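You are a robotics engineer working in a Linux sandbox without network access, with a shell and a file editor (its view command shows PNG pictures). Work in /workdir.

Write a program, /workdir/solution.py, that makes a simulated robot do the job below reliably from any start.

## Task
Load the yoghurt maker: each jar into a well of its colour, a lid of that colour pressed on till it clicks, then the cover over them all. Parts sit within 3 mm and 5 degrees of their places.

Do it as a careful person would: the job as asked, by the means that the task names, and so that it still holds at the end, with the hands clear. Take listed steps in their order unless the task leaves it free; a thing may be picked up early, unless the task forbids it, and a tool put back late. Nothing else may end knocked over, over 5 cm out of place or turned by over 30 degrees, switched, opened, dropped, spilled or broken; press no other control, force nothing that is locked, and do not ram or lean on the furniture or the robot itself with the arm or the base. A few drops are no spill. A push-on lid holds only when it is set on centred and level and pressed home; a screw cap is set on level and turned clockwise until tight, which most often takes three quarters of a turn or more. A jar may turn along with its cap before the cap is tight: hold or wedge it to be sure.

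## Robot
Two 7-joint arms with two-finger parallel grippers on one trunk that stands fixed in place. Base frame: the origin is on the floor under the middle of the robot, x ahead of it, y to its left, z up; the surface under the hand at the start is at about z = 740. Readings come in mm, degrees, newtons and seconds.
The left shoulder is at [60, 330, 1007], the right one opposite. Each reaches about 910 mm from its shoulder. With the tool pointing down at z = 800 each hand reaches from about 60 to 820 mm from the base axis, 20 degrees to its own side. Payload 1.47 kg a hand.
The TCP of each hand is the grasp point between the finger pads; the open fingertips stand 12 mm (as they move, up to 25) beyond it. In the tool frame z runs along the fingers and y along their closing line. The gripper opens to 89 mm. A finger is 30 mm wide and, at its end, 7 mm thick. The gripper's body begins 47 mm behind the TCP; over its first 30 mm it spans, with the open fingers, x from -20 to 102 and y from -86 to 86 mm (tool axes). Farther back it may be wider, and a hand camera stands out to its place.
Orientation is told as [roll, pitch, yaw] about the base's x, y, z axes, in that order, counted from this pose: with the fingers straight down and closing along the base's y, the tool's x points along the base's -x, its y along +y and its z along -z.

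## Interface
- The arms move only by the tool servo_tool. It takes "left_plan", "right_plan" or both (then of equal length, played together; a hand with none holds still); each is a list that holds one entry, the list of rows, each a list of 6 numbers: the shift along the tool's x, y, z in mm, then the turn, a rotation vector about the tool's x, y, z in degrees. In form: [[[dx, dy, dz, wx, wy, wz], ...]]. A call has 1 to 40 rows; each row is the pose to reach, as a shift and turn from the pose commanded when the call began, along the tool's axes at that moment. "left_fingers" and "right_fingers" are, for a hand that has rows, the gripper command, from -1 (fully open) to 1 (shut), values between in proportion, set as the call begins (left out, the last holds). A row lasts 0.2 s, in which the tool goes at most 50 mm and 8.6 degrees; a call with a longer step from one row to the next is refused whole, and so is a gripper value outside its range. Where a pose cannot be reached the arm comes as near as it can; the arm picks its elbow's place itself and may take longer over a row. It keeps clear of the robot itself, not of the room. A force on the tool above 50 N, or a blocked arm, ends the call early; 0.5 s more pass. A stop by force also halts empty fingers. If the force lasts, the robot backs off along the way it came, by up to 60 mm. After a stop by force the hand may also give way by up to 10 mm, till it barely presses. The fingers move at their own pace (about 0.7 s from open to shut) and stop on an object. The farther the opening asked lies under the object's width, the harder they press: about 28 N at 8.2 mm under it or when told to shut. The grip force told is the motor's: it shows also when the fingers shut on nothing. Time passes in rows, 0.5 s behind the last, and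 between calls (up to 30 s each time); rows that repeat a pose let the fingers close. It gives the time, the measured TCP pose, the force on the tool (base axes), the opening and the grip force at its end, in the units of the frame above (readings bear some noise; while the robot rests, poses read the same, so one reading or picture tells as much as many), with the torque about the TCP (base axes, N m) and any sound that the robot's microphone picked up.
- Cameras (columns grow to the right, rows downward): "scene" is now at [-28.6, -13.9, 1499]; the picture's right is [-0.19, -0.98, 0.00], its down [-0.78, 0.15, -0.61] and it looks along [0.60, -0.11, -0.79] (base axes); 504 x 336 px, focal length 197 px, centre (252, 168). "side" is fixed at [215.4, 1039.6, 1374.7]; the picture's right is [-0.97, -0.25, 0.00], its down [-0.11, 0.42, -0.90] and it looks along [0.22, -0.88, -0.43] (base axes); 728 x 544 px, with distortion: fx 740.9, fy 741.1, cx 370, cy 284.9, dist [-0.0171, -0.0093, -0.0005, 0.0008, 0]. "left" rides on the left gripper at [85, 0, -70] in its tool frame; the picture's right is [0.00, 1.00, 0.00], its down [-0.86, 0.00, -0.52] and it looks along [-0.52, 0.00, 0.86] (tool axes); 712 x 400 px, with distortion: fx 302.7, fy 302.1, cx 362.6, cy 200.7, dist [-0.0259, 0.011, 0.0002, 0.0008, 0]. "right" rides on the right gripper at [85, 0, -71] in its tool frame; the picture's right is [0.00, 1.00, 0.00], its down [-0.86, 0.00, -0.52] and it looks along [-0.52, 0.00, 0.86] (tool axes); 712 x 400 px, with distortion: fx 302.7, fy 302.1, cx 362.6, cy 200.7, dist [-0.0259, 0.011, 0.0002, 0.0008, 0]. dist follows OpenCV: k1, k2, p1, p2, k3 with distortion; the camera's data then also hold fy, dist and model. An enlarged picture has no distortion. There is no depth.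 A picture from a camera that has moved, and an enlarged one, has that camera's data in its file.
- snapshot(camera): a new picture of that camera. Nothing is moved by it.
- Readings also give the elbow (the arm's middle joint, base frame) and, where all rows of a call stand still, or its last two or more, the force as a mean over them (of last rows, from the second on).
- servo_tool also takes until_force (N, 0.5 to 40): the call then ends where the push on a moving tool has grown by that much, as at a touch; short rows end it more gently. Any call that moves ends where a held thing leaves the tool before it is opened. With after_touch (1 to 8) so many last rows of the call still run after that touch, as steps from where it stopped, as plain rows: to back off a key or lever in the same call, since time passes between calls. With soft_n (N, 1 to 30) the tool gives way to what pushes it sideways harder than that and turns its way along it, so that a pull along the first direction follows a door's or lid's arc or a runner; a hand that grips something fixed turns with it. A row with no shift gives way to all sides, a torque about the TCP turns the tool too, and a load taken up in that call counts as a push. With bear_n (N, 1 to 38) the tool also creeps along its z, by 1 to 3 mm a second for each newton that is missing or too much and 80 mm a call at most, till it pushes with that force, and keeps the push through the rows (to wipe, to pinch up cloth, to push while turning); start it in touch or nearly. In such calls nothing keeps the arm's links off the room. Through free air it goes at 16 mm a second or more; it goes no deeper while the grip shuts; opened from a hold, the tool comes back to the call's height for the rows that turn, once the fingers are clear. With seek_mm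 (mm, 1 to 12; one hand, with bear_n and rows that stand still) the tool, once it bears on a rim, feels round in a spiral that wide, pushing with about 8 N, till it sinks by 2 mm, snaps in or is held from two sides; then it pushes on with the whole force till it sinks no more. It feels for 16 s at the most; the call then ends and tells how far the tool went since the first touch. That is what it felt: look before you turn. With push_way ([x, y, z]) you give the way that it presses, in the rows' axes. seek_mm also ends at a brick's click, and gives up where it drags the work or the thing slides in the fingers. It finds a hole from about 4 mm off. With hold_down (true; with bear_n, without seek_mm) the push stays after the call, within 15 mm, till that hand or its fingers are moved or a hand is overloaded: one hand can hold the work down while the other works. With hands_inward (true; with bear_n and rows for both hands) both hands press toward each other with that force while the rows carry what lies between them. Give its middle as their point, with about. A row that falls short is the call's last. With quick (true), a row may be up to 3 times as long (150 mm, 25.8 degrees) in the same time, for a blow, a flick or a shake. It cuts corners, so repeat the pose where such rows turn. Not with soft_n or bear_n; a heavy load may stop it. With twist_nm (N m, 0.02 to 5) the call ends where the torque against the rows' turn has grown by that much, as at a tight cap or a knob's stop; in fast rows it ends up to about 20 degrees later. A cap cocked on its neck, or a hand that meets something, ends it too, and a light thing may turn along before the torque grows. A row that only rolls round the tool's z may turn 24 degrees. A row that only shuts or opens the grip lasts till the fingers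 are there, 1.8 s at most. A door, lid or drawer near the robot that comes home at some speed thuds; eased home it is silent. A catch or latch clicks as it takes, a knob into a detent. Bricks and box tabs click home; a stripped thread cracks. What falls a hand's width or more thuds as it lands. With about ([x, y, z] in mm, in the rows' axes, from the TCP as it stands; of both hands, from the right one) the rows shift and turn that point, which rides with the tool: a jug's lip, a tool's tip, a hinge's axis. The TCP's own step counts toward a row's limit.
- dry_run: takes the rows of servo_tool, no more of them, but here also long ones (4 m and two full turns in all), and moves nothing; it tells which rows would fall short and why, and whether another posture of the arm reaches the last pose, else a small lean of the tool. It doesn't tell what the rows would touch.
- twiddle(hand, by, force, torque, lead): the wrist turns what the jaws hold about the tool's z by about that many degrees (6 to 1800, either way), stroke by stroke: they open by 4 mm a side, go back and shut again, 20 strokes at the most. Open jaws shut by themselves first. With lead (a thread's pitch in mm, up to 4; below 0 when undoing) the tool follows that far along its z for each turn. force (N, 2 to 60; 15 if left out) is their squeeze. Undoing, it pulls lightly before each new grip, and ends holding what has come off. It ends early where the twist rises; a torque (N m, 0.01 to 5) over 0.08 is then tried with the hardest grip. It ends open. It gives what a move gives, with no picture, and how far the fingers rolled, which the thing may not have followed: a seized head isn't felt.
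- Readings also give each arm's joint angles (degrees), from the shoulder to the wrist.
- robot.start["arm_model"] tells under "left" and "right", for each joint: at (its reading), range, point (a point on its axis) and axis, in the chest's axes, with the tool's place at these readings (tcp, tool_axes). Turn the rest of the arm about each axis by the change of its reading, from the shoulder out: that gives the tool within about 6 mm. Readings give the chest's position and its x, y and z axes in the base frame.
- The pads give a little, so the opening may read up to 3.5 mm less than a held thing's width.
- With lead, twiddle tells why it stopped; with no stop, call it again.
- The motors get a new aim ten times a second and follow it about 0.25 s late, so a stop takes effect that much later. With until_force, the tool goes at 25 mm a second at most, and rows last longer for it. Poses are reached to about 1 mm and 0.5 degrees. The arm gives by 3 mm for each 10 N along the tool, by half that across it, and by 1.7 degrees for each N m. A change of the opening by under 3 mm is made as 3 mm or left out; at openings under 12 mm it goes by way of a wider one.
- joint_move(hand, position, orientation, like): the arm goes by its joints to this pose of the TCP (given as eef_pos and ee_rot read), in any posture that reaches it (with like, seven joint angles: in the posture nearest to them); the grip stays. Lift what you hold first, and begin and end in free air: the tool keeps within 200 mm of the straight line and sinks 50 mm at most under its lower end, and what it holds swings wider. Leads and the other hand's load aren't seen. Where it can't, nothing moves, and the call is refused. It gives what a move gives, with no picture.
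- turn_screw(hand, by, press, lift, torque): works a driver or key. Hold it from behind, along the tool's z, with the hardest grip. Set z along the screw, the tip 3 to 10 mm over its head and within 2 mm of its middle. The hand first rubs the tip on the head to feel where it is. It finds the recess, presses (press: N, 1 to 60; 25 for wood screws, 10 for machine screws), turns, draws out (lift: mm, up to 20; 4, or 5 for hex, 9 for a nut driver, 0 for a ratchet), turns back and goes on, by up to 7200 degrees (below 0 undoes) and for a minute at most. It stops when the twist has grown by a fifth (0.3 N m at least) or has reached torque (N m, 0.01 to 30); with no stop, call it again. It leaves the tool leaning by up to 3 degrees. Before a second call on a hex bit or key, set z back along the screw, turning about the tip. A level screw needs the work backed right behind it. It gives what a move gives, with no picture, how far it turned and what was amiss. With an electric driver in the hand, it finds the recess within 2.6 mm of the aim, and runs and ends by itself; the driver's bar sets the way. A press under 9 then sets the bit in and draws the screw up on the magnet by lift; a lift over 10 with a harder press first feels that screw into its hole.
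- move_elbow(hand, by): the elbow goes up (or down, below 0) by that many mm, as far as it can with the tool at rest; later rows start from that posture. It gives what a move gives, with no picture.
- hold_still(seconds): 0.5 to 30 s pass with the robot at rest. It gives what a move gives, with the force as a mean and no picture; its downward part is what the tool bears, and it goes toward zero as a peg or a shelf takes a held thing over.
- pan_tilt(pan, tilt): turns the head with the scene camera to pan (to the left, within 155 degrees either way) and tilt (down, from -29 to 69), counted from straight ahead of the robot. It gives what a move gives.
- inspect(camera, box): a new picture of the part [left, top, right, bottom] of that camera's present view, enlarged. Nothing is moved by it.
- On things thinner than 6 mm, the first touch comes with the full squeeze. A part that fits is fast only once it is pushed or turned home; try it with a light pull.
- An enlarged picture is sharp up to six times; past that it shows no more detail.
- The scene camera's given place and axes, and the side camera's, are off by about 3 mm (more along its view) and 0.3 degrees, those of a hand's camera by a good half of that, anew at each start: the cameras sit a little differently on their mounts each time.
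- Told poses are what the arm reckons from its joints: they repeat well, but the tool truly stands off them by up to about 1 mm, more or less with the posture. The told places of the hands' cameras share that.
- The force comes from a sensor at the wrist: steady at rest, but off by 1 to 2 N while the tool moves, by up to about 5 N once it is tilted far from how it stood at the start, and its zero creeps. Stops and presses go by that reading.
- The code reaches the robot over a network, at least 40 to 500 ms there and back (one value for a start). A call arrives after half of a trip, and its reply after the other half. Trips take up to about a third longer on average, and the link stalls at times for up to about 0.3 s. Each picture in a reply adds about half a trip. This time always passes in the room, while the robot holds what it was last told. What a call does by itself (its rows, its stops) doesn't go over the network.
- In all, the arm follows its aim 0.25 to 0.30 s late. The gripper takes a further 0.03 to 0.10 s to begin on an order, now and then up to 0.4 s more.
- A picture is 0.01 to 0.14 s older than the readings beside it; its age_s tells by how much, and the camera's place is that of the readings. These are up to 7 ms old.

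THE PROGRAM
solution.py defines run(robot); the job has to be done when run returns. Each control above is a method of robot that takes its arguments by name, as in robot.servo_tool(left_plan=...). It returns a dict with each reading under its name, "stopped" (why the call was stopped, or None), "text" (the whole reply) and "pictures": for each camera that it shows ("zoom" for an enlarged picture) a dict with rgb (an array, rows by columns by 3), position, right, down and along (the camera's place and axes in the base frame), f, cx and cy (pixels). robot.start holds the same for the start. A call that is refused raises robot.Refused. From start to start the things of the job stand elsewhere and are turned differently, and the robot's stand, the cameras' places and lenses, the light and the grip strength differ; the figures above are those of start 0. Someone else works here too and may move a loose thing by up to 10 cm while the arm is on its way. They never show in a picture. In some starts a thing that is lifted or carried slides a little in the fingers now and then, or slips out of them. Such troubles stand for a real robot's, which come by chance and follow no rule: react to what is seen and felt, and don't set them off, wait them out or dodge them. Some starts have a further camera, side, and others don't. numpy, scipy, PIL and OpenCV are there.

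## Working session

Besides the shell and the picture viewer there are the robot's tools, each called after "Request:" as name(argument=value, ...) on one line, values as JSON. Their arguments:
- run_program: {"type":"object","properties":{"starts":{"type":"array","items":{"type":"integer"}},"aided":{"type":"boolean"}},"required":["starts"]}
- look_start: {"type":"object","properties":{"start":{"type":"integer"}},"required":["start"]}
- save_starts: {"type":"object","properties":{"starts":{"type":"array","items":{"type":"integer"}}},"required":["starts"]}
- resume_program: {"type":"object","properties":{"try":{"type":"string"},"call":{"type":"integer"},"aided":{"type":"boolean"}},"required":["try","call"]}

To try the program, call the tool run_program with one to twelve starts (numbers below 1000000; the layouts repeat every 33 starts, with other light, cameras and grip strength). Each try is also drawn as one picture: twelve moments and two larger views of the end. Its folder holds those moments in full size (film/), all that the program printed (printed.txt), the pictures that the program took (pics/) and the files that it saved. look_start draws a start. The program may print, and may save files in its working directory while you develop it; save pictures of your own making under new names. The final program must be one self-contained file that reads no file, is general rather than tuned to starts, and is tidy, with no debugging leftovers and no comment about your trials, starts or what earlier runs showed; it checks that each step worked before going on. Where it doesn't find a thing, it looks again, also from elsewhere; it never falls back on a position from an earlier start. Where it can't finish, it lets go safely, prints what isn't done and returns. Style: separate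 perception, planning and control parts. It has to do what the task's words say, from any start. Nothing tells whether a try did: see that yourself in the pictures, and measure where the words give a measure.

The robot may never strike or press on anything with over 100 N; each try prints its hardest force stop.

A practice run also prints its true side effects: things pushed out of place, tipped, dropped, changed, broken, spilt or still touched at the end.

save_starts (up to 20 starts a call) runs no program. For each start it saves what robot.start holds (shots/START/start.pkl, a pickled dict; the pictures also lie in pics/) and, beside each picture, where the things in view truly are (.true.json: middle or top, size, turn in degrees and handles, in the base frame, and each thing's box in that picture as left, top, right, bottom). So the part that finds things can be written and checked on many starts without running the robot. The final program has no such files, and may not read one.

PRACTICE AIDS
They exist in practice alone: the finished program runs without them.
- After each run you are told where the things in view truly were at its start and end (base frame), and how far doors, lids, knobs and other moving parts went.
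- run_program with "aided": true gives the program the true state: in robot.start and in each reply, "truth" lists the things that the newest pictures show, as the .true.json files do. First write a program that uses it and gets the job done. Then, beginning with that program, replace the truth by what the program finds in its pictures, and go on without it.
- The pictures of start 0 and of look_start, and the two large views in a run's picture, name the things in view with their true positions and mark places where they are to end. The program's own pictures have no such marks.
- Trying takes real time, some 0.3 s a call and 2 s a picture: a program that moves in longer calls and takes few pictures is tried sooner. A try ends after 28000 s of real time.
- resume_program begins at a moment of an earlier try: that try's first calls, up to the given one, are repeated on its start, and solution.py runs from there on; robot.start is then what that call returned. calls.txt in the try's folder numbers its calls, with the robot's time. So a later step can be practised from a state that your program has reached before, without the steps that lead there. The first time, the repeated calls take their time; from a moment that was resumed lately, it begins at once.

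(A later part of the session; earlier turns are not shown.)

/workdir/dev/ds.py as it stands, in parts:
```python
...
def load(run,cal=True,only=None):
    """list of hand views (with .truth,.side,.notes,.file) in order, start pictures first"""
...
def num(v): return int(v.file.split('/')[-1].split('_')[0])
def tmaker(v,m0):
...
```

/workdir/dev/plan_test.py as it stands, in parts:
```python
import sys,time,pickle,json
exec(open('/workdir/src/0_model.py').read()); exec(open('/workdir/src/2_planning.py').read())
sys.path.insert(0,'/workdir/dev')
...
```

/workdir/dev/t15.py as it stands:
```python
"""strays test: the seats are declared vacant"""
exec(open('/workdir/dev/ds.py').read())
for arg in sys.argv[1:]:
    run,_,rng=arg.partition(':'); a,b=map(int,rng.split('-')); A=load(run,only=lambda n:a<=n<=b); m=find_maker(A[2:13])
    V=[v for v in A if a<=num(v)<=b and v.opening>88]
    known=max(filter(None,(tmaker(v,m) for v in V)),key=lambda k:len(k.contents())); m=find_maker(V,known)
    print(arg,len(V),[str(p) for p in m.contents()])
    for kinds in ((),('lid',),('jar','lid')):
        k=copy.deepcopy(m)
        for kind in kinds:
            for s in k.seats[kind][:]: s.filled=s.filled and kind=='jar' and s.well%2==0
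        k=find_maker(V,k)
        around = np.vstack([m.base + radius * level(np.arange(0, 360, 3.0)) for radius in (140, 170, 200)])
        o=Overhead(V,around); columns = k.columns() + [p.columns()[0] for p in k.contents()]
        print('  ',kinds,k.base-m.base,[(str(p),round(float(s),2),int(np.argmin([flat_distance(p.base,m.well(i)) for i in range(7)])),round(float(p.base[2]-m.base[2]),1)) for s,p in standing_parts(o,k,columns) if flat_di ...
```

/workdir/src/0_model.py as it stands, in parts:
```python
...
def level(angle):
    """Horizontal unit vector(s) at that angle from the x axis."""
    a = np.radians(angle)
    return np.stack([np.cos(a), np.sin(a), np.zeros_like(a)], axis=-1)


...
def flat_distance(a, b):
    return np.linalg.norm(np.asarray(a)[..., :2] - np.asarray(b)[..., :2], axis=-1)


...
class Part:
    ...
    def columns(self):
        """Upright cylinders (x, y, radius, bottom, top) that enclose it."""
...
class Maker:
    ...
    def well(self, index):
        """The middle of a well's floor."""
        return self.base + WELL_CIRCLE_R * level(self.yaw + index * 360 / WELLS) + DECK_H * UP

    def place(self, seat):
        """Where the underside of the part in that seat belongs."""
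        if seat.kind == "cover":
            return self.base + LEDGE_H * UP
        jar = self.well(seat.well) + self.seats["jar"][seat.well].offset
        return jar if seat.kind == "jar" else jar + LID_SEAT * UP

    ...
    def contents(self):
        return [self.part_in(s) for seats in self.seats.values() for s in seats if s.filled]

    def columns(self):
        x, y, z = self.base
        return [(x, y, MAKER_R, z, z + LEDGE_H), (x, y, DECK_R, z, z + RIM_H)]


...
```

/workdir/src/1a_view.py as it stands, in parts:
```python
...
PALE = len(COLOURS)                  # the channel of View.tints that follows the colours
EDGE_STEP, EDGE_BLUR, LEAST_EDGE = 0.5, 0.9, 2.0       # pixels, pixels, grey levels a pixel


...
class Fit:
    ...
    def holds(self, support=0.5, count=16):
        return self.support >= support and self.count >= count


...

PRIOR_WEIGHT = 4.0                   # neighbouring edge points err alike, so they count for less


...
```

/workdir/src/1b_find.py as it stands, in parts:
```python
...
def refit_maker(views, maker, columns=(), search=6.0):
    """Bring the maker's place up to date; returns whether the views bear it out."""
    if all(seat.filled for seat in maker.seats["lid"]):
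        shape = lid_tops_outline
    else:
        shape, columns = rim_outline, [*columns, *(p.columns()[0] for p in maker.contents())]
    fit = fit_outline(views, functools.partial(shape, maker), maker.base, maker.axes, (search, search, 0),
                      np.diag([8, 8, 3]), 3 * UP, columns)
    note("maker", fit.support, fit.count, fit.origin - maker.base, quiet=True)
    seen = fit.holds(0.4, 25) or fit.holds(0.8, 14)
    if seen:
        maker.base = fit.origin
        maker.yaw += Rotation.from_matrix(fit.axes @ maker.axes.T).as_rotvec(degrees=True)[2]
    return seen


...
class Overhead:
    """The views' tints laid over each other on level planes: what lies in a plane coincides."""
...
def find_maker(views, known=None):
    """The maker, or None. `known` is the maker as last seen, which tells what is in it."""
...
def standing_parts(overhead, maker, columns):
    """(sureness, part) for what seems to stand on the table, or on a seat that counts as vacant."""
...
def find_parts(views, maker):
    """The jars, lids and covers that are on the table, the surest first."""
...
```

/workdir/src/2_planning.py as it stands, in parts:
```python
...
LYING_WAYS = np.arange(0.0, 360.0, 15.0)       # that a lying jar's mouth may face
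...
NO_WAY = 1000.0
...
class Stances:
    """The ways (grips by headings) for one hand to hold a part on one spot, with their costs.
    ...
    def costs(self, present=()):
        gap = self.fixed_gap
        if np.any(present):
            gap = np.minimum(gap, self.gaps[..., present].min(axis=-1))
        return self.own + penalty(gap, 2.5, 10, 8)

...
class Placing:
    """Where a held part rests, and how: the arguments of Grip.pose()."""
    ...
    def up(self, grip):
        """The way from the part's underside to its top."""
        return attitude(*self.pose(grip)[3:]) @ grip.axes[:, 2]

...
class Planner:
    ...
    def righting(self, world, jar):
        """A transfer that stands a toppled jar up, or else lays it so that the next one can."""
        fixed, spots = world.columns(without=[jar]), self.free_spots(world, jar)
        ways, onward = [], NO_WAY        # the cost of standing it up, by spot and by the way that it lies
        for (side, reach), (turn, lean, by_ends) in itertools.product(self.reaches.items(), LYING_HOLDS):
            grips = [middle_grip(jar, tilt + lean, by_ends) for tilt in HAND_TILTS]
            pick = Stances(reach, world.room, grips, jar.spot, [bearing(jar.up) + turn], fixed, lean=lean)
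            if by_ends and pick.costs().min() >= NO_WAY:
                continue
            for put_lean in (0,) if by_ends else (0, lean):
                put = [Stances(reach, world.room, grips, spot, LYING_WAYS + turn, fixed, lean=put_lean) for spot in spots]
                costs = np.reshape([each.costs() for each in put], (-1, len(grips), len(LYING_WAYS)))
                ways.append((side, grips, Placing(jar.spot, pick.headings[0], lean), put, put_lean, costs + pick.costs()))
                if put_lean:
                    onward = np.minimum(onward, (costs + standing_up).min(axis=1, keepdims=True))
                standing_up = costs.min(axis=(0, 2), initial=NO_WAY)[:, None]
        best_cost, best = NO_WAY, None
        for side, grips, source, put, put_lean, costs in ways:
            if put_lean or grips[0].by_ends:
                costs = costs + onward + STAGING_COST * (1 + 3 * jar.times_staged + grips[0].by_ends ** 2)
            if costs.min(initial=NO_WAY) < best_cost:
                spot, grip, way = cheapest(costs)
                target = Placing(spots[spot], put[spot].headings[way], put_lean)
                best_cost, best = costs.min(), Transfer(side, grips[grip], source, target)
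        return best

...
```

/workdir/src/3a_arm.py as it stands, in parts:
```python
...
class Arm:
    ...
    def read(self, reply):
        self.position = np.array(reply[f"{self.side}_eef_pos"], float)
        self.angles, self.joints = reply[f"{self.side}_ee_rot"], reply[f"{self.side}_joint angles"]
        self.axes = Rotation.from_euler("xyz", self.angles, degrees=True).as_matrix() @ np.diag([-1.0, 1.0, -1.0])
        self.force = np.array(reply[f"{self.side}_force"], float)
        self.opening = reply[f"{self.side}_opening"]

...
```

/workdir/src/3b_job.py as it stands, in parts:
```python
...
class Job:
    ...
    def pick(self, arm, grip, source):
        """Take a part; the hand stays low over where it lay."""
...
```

```bash
cd /workdir; cat > dev/t20.py <<'EOF'
exec(open('/workdir/dev/ds.py').read())
run='runs/019_start47'; a,b=167,194
A=load(run,only=lambda n:a<=n<=b); m=find_maker(A[2:13])
V=[v for v in A if a<=num(v)<=b and v.opening>88]
known=max(filter(None,(tmaker(v,m) for v in V)),key=lambda k:len(k.contents())); m=find_maker(V,known)
print([str(p) for p in m.contents()], m.base)
t=[t for t in V[1].truth if abs(t['centre'][2]-816)<2][0]; print(t)
print(len(V))
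for VV in (V[:11],V[:22],V):
    print([(str(p),p.base,p.up,p.centre,round(p.sureness,2)) for p in find_parts(VV,m) if p.kind=='jar'])
EOF
time python3 dev/t20.py; grep -n "snapshot" runs/019_start47/calls.txt | head -0; ls runs/019_start47/pics | sed -n 150,200p | tr '\n' ' '
```

```text
['yellow jar', 'red jar', 'yellow jar'] [ 626.54 -103.28  738.56]
{'name': 'blueberry yoghurt jar', 'centre': [693.0, -66.0, 816.0], 'size': [52.0, 52.0, 64.0], 'yaw': 64.0, 'tilt': 20, 'foot_top_z': [774.0, 859.0]}
11
[('red jar', array([700.04, 180.2 , 738.56]), array([0., 0., 1.]), array([700.04, 180.2 , 770.56]), np.float64(2.04)), ('yellow jar', array([717.05,  80.42, 738.56]), array([0., 0., 1.]), array([717.05,  80.42, 770.56]), np.float64(1.85)), ('blue jar', array([619.62, 188.83, 738.56]), array([0., 0., 1.]), array([619.62, 188.83, 770.56]), np.float64(1.72)), ('blue jar', array([692.55, -75.26, 783.51]), array([-0.1 ,  0.27,  0.96]), array([689.34, -66.56, 814.14]), np.float64(1.18))]
[('red jar', array([700.04, 180.2 , 738.56]), array([0., 0., 1.]), array([700.04, 180.2 , 770.56]), np.float64(2.04)), ('yellow jar', array([717.05,  80.42, 738.56]), array([0., 0., 1.]), array([717.05,  80.42, 770.56]), np.float64(1.85)), ('blue jar', array([619.62, 188.83, 738.56]), array([0., 0., 1.]), array([619.62, 188.83, 770.56]), np.float64(1.72)), ('blue jar', array([692.55, -75.26, 783.51]), array([-0.1 ,  0.27,  0.96]), array([689.34, -66.56, 814.14]), np.float64(1.18))]
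[('red jar', array([700.04, 180.2 , 738.56]), array([0., 0., 1.]), array([700.04, 180.2 , 770.56]), np.float64(2.04)), ('yellow jar', array([717.05,  80.42, 738.56]), array([0., 0., 1.]), array([717.05,  80.42, 770.56]), np.float64(1.85)), ('blue jar', array([619.62, 188.83, 738.56]), array([0., 0., 1.]), array([619.62, 188.83, 770.56]), np.float64(1.72)), ('blue jar', array([692.55, -75.26, 783.51]), array([-0.1 ,  0.27,  0.96]), array([689.34, -66.56, 814.14]), np.float64(1.18))]
226_left.png 228_left.json 228_left.png 230_left.json 230_left.png 232_left.json 232_left.png 234_left.json 234_left.png 237_right.json 237_right.png 239_right.json 239_right.png 242_right.json 242_right.png 244_right.json 244_right.png 246_right.json 246_right.png 251_left.json 251_left.png 255_left.json 255_left.png 259_left.json 259_left.png 263_left.json 263_left.png 265_left.json 265_left.png 269_left.json 269_left.png 272_left.json 272_left.png 276_left.json 276_left.png 281_left.json 281_left.png 284_left.json 284_left.png 286_left.json 286_left.png 290_left.json 290_left.png 295_left.json 295_left.png 299_left.json 299_left.png 303_left.json 303_left.png 306_left.json 306_left.png 
real	0m23.952s
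user	0m24.040s
sys	0m0.330s
```

```bash
cd /workdir; for r in 019_start38 019_start39 019_start49 019_start53 019_start55; do echo $r; grep -n -i "setback" runs/$r/printed.txt | head -5; done; python3 - <<'EOF'
import pickle,glob
for run in ['019_start38','019_start39','019_start49','019_start53','019_start55','019_start41','019_start42','019_start43','019_start44','019_start48','019_start52']:
    L=pickle.load(open(f'/workdir/runs/{run}/log.pkl','rb'))
    n=0; out=[]
    for name,k,r in L[1:]:
        if name=='note':
            if str(r[0]).startswith('Setback'): out.append((n,r[0][9:50]))
            continue
        n+=1
    print(run,n,out)
EOF
```

```text
019_start38
1:Setback: the blue jar slipped out of the fingers
2:Setback: the red jar slipped out of the fingers
019_start39
1:Setback: the blue jar slipped out of the fingers
6:Setback: the blue jar slipped out of the fingers
019_start49
1:Setback: the yellow jar slipped out of the fingers
4:Setback: the left arm fell short of its goal
6:Setback: the left arm fell short of its goal
10:Setback: the left arm fell short of its goal
13:Setback: the left arm fell short of its goal
019_start53
3:Setback: the yellow jar is no longer where it was
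019_start55
7:Setback: the blue jar of well 0 does not go in
14:Setback: the blue jar of well 0 does not go in
019_start38 522 [(121, 'the blue jar slipped out of the fingers'), (155, 'the red jar slipped out of the fingers')]
019_start39 530 [(37, 'the blue jar slipped out of the fingers'), (236, 'the blue jar slipped out of the fingers')]
019_start49 386 [(173, 'the yellow jar slipped out of the fingers'), (215, 'the left arm fell short of its goal'), (268, 'the left arm fell short of its goal'), (321, 'the left arm fell short of its goal'), (374, 'the left arm fell short of its goal')]
019_start53 485 [(189, 'the yellow jar is no longer where it was')]
019_start55 600 [(166, 'the blue jar of well 0 does not go in'), (272, 'the blue jar of well 0 does not go in')]
019_start41 436 [(52, 'the blue jar is no longer where it was')]
019_start42 417 []
019_start43 445 [(54, 'the yellow jar is no longer where it was')]
019_start44 418 []
019_start48 408 []
019_start52 412 []
```

```bash
cd /workdir; sed -i 's/round(float(p.base\[2\]-m.base\[2\]),1))/round(float(p.base[2]-m.base[2]),1),round(float(np.degrees(np.arccos(min(1,p.up[2]))))))/' dev/t15.py; (python3 dev/t15.py runs/019_start39:238-268 runs/019_start53:190-220 > dev/a.txt 2>&1 &) ; python3 dev/t2.py runs/019_start39:38-68 runs/019_start38:122-150 runs/019_start49:174-202 runs/019_start41 ; sleep 5; cat dev/a.txt
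```

```text
runs/019_start39:38-68 8 maker [-2.39 -1.56 -0.53] brybyry t 5.2
    jar 7 least 1.81 err [1.89 2.04] |    lid 7 least 1.35 err [3.37 1.3 ] |    cover 1 least 1.17 err [3.18 0.21] |
    lying blue jar [731.12  77.81 764.62] -39 2.1524574716064078 {'name': 'blueberry yoghurt jar', 'centre': [733.0, 79.0, 765.0], 'size': [52.0, 52.0, 64.0], 'yaw': -130.0, 'tilt': 90, 'foot_top_z': [735.0, 796.0]}
Traceback (most recent call last):
  File "/workdir/dev/t15.py", line 6, in <module>
    known=max(filter(None,(tmaker(v,m) for v in V)),key=lambda k:len(k.contents())); m=find_maker(V,known)
ValueError: max() iterable argument is emptyTraceback (most recent call last):
  File "/workdir/dev/t2.py", line 12, in <module>
    known=next(filter(None,(tmaker(v,m) for v in V))); m=find_maker(V,known)
StopIteration
```

```bash
cd /workdir; for r in 019_start39 019_start53 019_start38; do python3 - $r <<'EOF'
import sys
exec(open('/workdir/dev/ds.py').read())
A=load('runs/'+sys.argv[1],only=lambda n:False)
print(sys.argv[1],[num(v) for v in A if v.opening>88])
EOF
done
```

```text
019_start39 [0, 0, 8, 10, 13, 15, 17, 20, 23, 26, 28, 31, 33, 50, 52, 55, 57, 59, 62, 65, 68, 70, 72, 75, 277, 279, 281, 283, 286, 288, 291, 293, 295, 297, 299]
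019_start53 [0, 0, 10, 12, 14, 17, 19, 21, 25, 27, 30, 32, 35, 230, 232, 234, 236, 238, 240, 243, 246, 248, 250, 252]
019_start38 [0, 0, 8, 10, 13, 15, 17, 20, 24, 26, 28, 31, 33, 151, 153, 155, 157, 159, 162, 165, 167, 169, 172, 174, 189, 191, 193, 195, 198, 200, 203, 205, 207, 209, 212]
```

```bash
cd /workdir; (python3 dev/t15.py runs/019_start39:277-299 runs/019_start53:230-252 > dev/a.txt 2>&1 &) ; python3 dev/t2.py runs/019_start39:50-75 runs/019_start38:151-174 runs/019_start38:189-212 runs/019_start41 ; sleep 15; cat dev/a.txt
```

```text
runs/019_start39:50-75 11 maker [ 1.76 -0.67 -0.12] brybyry t 7.8
    jar 7 least 1.58 err [1.86 2.13] |    lid 7 least 1.18 err [2.4  1.23] |    cover 1 least 0.95 err [1.17 0.75] |
    lying blue jar [731.81  78.83 765.07] -38 1.580692420387077 {'name': 'blueberry yoghurt jar', 'centre': [733.0, 79.0, 765.0], 'size': [52.0, 52.0, 64.0], 'yaw': -130.0, 'tilt': 90, 'foot_top_z': [735.0, 796.0]}
runs/019_start38:151-174 11 maker [ 2.66 -1.42 -0.46] brybyry t 9.5
    jar 3 least 1.58 err [2.56 2.02] |    lid 7 least 1.3 err [2.37 2.63] |    cover 1 least 1.04 err [0.85 2.03] |
runs/019_start38:189-212 11 maker [ 2.73 -1.31 -0.64] brybyry t 10.0
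    jar 3 least 1.57 err [1.68 1.88] |    lid 7 least 1.27 err [2.46 2.54] |    cover 1 least 0.98 err [0.76 2.01] |
    lying red jar [746.01  30.12 765.5 ] 176 1.5739484396200814 {'name': 'strawberry yoghurt jar', 'centre': [746.0, 32.0, 766.0], 'size': [52.0, 52.0, 64.0], 'yaw': 79.0, 'tilt': 90, 'foot_top_z': [740.0, 792.0]}
runs/019_start41 11 maker [ 0.13 -2.37 -2.85] brybyry t 9.0
    jar 7 least 1.07 err [2.72 2.34] |    lid 7 least 1.16 err [3.39 3.61] |    cover 1 least 1.0 err [0.73 3.83] |
runs/019_start39:277-299 11 ['blue jar', 'red jar', 'yellow jar', 'yellow jar', 'red jar', 'yellow jar']
   () [0.11 0.04 0.06] []
   ('lid',) [0.11 0.04 0.06] []
Traceback (most recent call last):
  File "/workdir/dev/t15.py", line 14, in <module>
    o=Overhead(V,around); columns = k.columns() + [p.columns()[0] for p in k.contents()]
                                    ^^^^^^^^^
AttributeError: 'NoneType' object has no attribute 'columns'
```

```bash
cd /workdir; cat > dev/t15.py <<'EOF'
"""strays test: the seats are declared vacant"""
exec(open('/workdir/dev/ds.py').read())
for arg in sys.argv[1:]:
    run,_,rng=arg.partition(':'); a,b=map(int,rng.split('-')); A=load(run,only=lambda n:a<=n<=b); m=find_maker(A[2:13])
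    V=[v for v in A if a<=num(v)<=b and v.opening>88]
    known=max(filter(None,(tmaker(v,m) for v in V)),key=lambda k:len(k.contents())); m=find_maker(V,known)
    print(arg,len(V),[str(p) for p in m.contents()])
    for kind,w in [(kind,s.well) for kind in ('jar','lid') for s in m.seats[kind] if s.filled and (kind=='lid' or not m.seats['lid'][s.well].filled)]:
        k=copy.deepcopy(m); k.seats[kind][w].filled=False
        k=find_maker(V,k)
        if not k: print('no maker',kind,w); continue
        around = np.vstack([m.base + radius * level(np.arange(0, 360, 3.0)) for radius in (140, 170, 200)])
        o=Overhead(V,around); columns = k.columns() + [p.columns()[0] for p in k.contents()]
        print('  ',kind,w,k.base-m.base,[(str(p),round(float(s),2),int(np.argmin([flat_distance(p.base,m.well(i)) for i in range(7)])),(p.base-k.place(k.seats[kind][w])).round(1).tolist(),round(float(np.degrees(np.arccos(min(1,p.up[2])))))) for s,p in standing_parts(o,k,columns) if flat_distance(p.base,m.base)<100])
EOF
(python3 dev/t15.py runs/019_start39:277-299 > dev/a.txt 2>&1 &) ; python3 dev/t15.py runs/019_start53:230-252 ; sleep 5; cat dev/a.txt
```

```text
runs/019_start53:230-252 11 ['blue jar', 'red jar', 'blue jar', 'yellow jar', 'red jar', 'yellow jar']
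   jar 0 [0.02 0.06 0.06] [('blue jar', 1.71, 0, [0.9, -0.3, -1.0], 0)]
   jar 1 [-0.    0.11  0.07] [('red jar', 2.01, 1, [0.6, -0.3, -0.8], 0)]
   jar 3 [-0.1   0.03  0.1 ] [('blue jar', 1.76, 3, [0.2, -0.2, -0.5], 0)]
   jar 4 [-0.01  0.    0.01] [('yellow jar', 2.19, 4, [-0.4, 0.2, -0.6], 0)]
   jar 5 [0.03 0.05 0.01] [('red jar', 2.07, 5, [0.3, 0.7, -0.9], 0)]
   jar 6 [-0.01 -0.01 -0.01] [('yellow jar', 1.86, 6, [0.4, -0.9, -1.0], 0)]
runs/019_start39:277-299 11 ['blue jar', 'red jar', 'yellow jar', 'yellow jar', 'red jar', 'yellow jar']
no maker jar 0
   jar 1 [0.37 0.21 0.12] [('red jar', 1.37, 1, [0.2, -0.7, -1.5], 0)]
   jar 2 [-0.11  0.02 -0.06] [('yellow jar', 1.35, 2, [0.3, -0.1, -1.4], 0)]
no maker jar 4
   jar 5 [0.4  0.32 0.27] [('red jar', 1.37, 5, [2.6, 0.8, -1.4], 0)]
   jar 6 [-0.06  0.04 -0.  ] [('yellow jar', 1.31, 6, [4.8, 0.4, -0.2], 0)]
```

```bash
cd /workdir; cat > dev/t22.py <<'EOF'
exec(open('/workdir/dev/ds.py').read())
def note(*a,**k): print('     ',*[np.round(w,2) if isinstance(w,(np.ndarray,float)) else w for w in a])
for arg in sys.argv[1:]:
    run,_,rng=arg.partition(':'); a,b=map(int,rng.split('-')); A=load(run,only=lambda n:a<=n<=b); m=find_maker(A[2:13])
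    V=[v for v in A if a<=num(v)<=b and v.opening>88]
    known=max(filter(None,(tmaker(v,m) for v in V)),key=lambda k:len(k.contents())); m=find_maker(V,known)
    print(arg,len(V),[str(p) for p in m.contents()])
    for kind,w in [(kind,s.well) for kind in ('jar','lid') for s in m.seats[kind] if s.filled and (kind=='lid' or not m.seats['lid'][s.well].filled)]:
        k=copy.deepcopy(m); k.seats[kind][w].filled=False
        k=find_maker(V,k)
EOF
python3 dev/t22.py runs/019_start39:277-299 runs/019_start53:230-252; grep -l "Setback" runs/01[3-9]*/printed.txt | while read f; do echo $f; grep Setback $f | head -3; done
```

```text
      maker 0.55 2190 [-0.25 -1.27 -0.4 ]
      maker 0.59 772 [-2.92 -1.64  0.38]
runs/019_start39:277-299 11 ['blue jar', 'red jar', 'yellow jar', 'yellow jar', 'red jar', 'yellow jar']
      maker 0.39 612 [-0.08 -0.69  0.4 ]
      maker 0.48 869 [-2.55 -1.43  0.12]
      maker 0.47 875 [-3.02 -1.62 -0.06]
      maker 0.37 640 [-0.55 -0.8   0.49]
      maker 0.47 817 [-2.51 -1.32  0.27]
      maker 0.52 811 [-2.98 -1.59 -0.  ]
      maker 0.87 2960 [ 1.2  -0.94  0.41]
      maker 0.85 1022 [ 1.16 -1.01  0.44]
runs/019_start53:230-252 11 ['blue jar', 'red jar', 'blue jar', 'yellow jar', 'red jar', 'yellow jar']
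      maker 0.76 1097 [ 1.18 -0.95  0.06]
      maker 0.75 1173 [ 1.16 -0.9   0.07]
      maker 0.7 1209 [ 1.06 -0.97  0.1 ]
      maker 0.72 1117 [ 1.15 -1.01  0.01]
      maker 0.76 1104 [ 1.19 -0.96  0.01]
      maker 0.77 1089 [ 1.15 -1.01 -0.01]
runs/013_start1/printed.txt
Setback: the left arm fell short of its goal
Setback: the yellow lid is no longer where it was
Setback: the blue lid is no longer where it was
runs/013_start2/printed.txt
Setback: the right arm fell short of its goal
Setback: the right arm fell short of its goal
Setback: the blue jar is no longer where it was
runs/013_start3/printed.txt
Setback: the blue jar slipped out of the fingers
Setback: the yellow jar slipped out of the fingers
Setback: the left arm fell short of its goal
runs/013_start4/printed.txt
Setback: the blue jar is no longer where it was
Setback: the right arm fell short of its goal
Setback: the red lid slipped out of the fingers
runs/015_start1/printed.txt
Setback: the right arm fell short of its goal
Setback: the left arm fell short of its goal
Setback: the yoghurt maker is no longer where it was
runs/015_start99/printed.txt
Setback: the right arm fell short of its goal
Setback: the red lid slipped out of the fingers
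Setback: the cover is no longer where it was
runs/016_start3/printed.txt
Setback: the yellow jar is no longer where it was
runs/016_start46/printed.txt
Setback: the yellow jar slipped out of the fingers
Setback: the cover is not seen in its place
runs/016_start65/printed.txt
Setback: the red lid is no longer where it was
runs/017_start4/printed.txt
Setback: the red jar slipped out of the fingers
runs/017_start40/printed.txt
Setback: the red jar is no longer where it was
runs/017_start50/printed.txt
Setback: the blue jar is no longer where it was
Setback: the red jar slipped out of the fingers
Setback: the left hand has no free way
runs/017_start53/printed.txt
Setback: the yellow jar is no longer where it was
runs/017_start63/printed.txt
Setback: the yoghurt maker is no longer where it was
runs/019_start38/printed.txt
Setback: the blue jar slipped out of the fingers
Setback: the red jar slipped out of the fingers
runs/019_start39/printed.txt
Setback: the blue jar slipped out of the fingers
Setback: the blue jar slipped out of the fingers
runs/019_start41/printed.txt
Setback: the blue jar is no longer where it was
runs/019_start43/printed.txt
Setback: the yellow jar is no longer where it was
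runs/019_start47/printed.txt
Setback: the blue jar of well 0 is not seen in its place
Setback: no jar for the places left is in sight and in reach
Setback: no jar for the places left is in sight and in reach
runs/019_start49/printed.txt
Setback: the yellow jar slipped out of the fingers
Setback: the left arm fell short of its goal
Setback: the left arm fell short of its goal
runs/019_start53/printed.txt
Setback: the yellow jar is no longer where it was
runs/019_start55/printed.txt
Setback: the blue jar of well 0 does not go in
Setback: the blue jar of well 0 does not go in
```

View /workdir/runs/019_start39/pics/283_left.png

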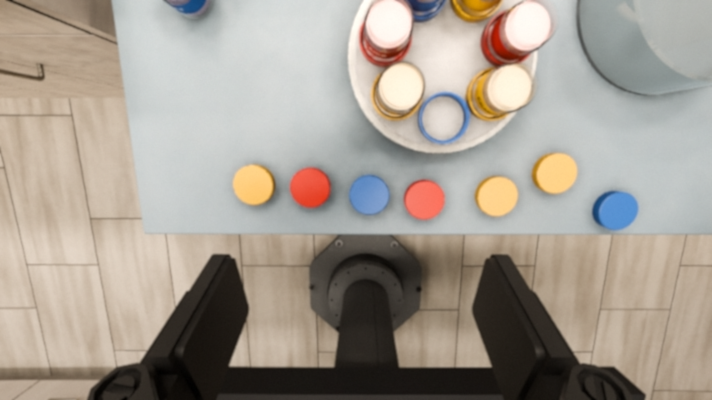

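```bash
cd /workdir; python3 - <<'EOF'
p='src/1b_find.py'; s=open(p).read()
s=s.replace("    seen = fit.holds(0.4, 25) or fit.holds(0.8, 14)\n","    seen = fit.holds(0.8, 14) or fit.holds(0.4, 25) or fit.holds(0.27, 300)\n")
open(p,'w').write(s)
p='src/1a_view.py'; s=open(p).read()
line="PRIOR_WEIGHT = 4.0                   # neighbouring edge points err alike, so they count for less\n"
s=s.replace(line+"\n\n","")
s=s.replace("# pixels, pixels, grey levels a pixel\n","# pixels, pixels, grey levels a pixel\n"+line)
open(p,'w').write(s)
p='src/2_planning.py'; s=open(p).read()
old=s[s.index("            for put_lean in (0,) if by_ends else (0, lean):"):s.index("        best_cost, best = NO_WAY, None\n        for side, grips, source")]
new='''            source, costs = Placing(jar.spot, pick.headings[0], lean), {}
            for put_lean in (0,) if by_ends else (0, lean):
                put = [Stances(reach, world.room, grips, spot, LYING_WAYS + turn, fixed, lean=put_lean) for spot in spots]
                costs[put_lean] = np.reshape([each.costs() for each in put], (-1, len(grips), len(LYING_WAYS)))
                ways.append((side, grips, source, put, put_lean, costs[put_lean] + pick.costs()))
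            if not by_ends:
                standing_up = costs[0].min(axis=(0, 2), initial=NO_WAY)[:, None]
                onward = np.minimum(onward, (costs[lean] + standing_up).min(axis=1, keepdims=True))
'''
s=s.replace(old,new)
open(p,'w').write(s)
EOF
sh dev/build.sh; sed -n '/def righting/,/return best/p' src/2_planning.py; grep -n "servo_tool\|snapshot" runs/019_start49/calls.txt | sed -n '140,180p' | cut -c1-150; cat runs/019_start49/printed.txt
```

```text
1813 solution.py
    def righting(self, world, jar):
        """A transfer that stands a toppled jar up, or else lays it so that the next one can."""
        fixed, spots = world.columns(without=[jar]), self.free_spots(world, jar)
        ways, onward = [], NO_WAY        # the cost of standing it up, by spot and by the way that it lies
        for (side, reach), (turn, lean, by_ends) in itertools.product(self.reaches.items(), LYING_HOLDS):
            grips = [middle_grip(jar, tilt + lean, by_ends) for tilt in HAND_TILTS]
            pick = Stances(reach, world.room, grips, jar.spot, [bearing(jar.up) + turn], fixed, lean=lean)
            if by_ends and pick.costs().min() >= NO_WAY:
                continue
            source, costs = Placing(jar.spot, pick.headings[0], lean), {}
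            for put_lean in (0,) if by_ends else (0, lean):
                put = [Stances(reach, world.room, grips, spot, LYING_WAYS + turn, fixed, lean=put_lean) for spot in spots]
                costs[put_lean] = np.reshape([each.costs() for each in put], (-1, len(grips), len(LYING_WAYS)))
                ways.append((side, grips, source, put, put_lean, costs[put_lean] + pick.costs()))
            if not by_ends:
                standing_up = costs[0].min(axis=(0, 2), initial=NO_WAY)[:, None]
                onward = np.minimum(onward, (costs[lean] + standing_up).min(axis=1, keepdims=True))
        best_cost, best = NO_WAY, None
        for side, grips, source, put, put_lean, costs in ways:
            if put_lean or grips[0].by_ends:
                costs = costs + onward + STAGING_COST * (1 + 3 * jar.times_staged + grips[0].by_ends ** 2)
            if costs.min(initial=NO_WAY) < best_cost:
                spot, grip, way = cheapest(costs)
                target = Placing(spots[spot], put[spot].headings[way], put_lean)
                best_cost, best = costs.min(), Transfer(side, grips[grip], source, target)
        return best
152:152 321.3 s servo_tool
153:153 321.6 s snapshot
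154:154 327.2 s servo_tool
155:155 327.6 s snapshot
156:156 329.5 s servo_tool
157:157 331.7 s servo_tool
158:158 333.4 s servo_tool
159:159 333.8 s snapshot
160:160 339.6 s servo_tool
161:161 341.3 s servo_tool
162:162 343.0 s servo_tool
164:164 348.8 s servo_tool
165:165 350.5 s servo_tool
166:166 352.3 s servo_tool
167:167 352.7 s snapshot
168:168 354.6 s servo_tool
169:169 358.3 s servo_tool
170:170 360.2 s servo_tool
171:171 360.6 s snapshot
173:173 363.6 s servo_tool
174:174 368.5 s servo_tool
175:175 371.4 s servo_tool
176:176 371.8 s snapshot
177:177 373.9 s servo_tool
178:178 374.3 s snapshot
179:179 376.8 s servo_tool
180:180 377.2 s snapshot
181:181 379.3 s servo_tool
182:182 379.7 s snapshot
183:183 382.2 s servo_tool
184:184 382.6 s snapshot
185:185 384.7 s servo_tool
186:186 385.1 s snapshot
187:187 387.6 s servo_tool
188:188 390.4 s servo_tool
189:189 390.7 s snapshot
190:190 393.1 s servo_tool
191:191 393.4 s snapshot
192:192 395.7 s servo_tool
193:193 396.0 s snapshot
194:194 398.1 s servo_tool
Setback: the yellow jar slipped out of the fingers
transfer left yellow jar [553.9 203.  740.2] 65.0 106.5 90 None -15.0 0
grip False [-29.    0.   26.9] 65.0
Setback: the left arm fell short of its goal
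transfer left yellow jar [552.2 204.6 740.2] 65.0 106.0 90 None -15.0 0
Setback: the left arm fell short of its goal
transfer left yellow jar [550.6 205.4 740.3] 65.0 106.0 90 None -15.0 0
grip False [-29.    0.   26.9] 65.0
grip False [-29.    0.   26.9] 65.0
Setback: the left arm fell short of its goal
grip False [-29.    0.   26.9] 65.0
transfer left yellow jar [549.6 204.2 740.3] 65.0 106.0 90 None -15.0 0
Setback: the left arm fell short of its goal
Not done: the yellow jar of well 6 is not in place
Not done: the blue lid of well 0 is not in place
Not done: the red lid of well 1 is not in place
Not done: the yellow lid of well 2 is not in place
Not done: the blue lid of well 3 is not in place
Not done: the yellow lid of well 4 is not in place
Not done: the red lid of well 5 is not in place
Not done: the yellow lid of well 6 is not in place
Not done: the cover is not in place
```

```bash
cd /workdir; cat runs/018_start50/printed.txt | head; head -5 runs/018_start50/calls.txt; python3 - <<'EOF'
import pickle
L=pickle.load(open('runs/018_start50/log.pkl','rb'))
print(list(L[0][2].keys()), L[0][2]['time_s'], list(L[0][2]['pictures']))
EOF
```

```text
[70.4, -66.5, -44.2, 123.7, -42.5, 109.0, 33.0] [9.1, 581.1, 1158.0] 302.9
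time_s: 304.8
left_eef_pos: [359.6, 419.8, 1076.6]
left_ee_rot: [0.0, -0.1, -179.7]
left_force: [0.1, 0.0, -0.2]
left_moment: [0.0, 0.03, -0.01]
left_opening: 60.0
left_grip_force: 0.0
left_joint angles: [14.6, -35.6, -22.2, 127.9, -12.8, 85.9, -2.4]
left_elbow: [-62.1, 382.2, 1273.2]
1 4.5 s servo_tool
2 7.3 s servo_tool
3 11.9 s servo_tool
4 14.9 s servo_tool
5 17.7 s servo_toolTraceback (most recent call last):
  File "<stdin>", line 2, in <module>
FileNotFoundError: [Errno 2] No such file or directory: 'runs/018_start50/log.pkl'
```

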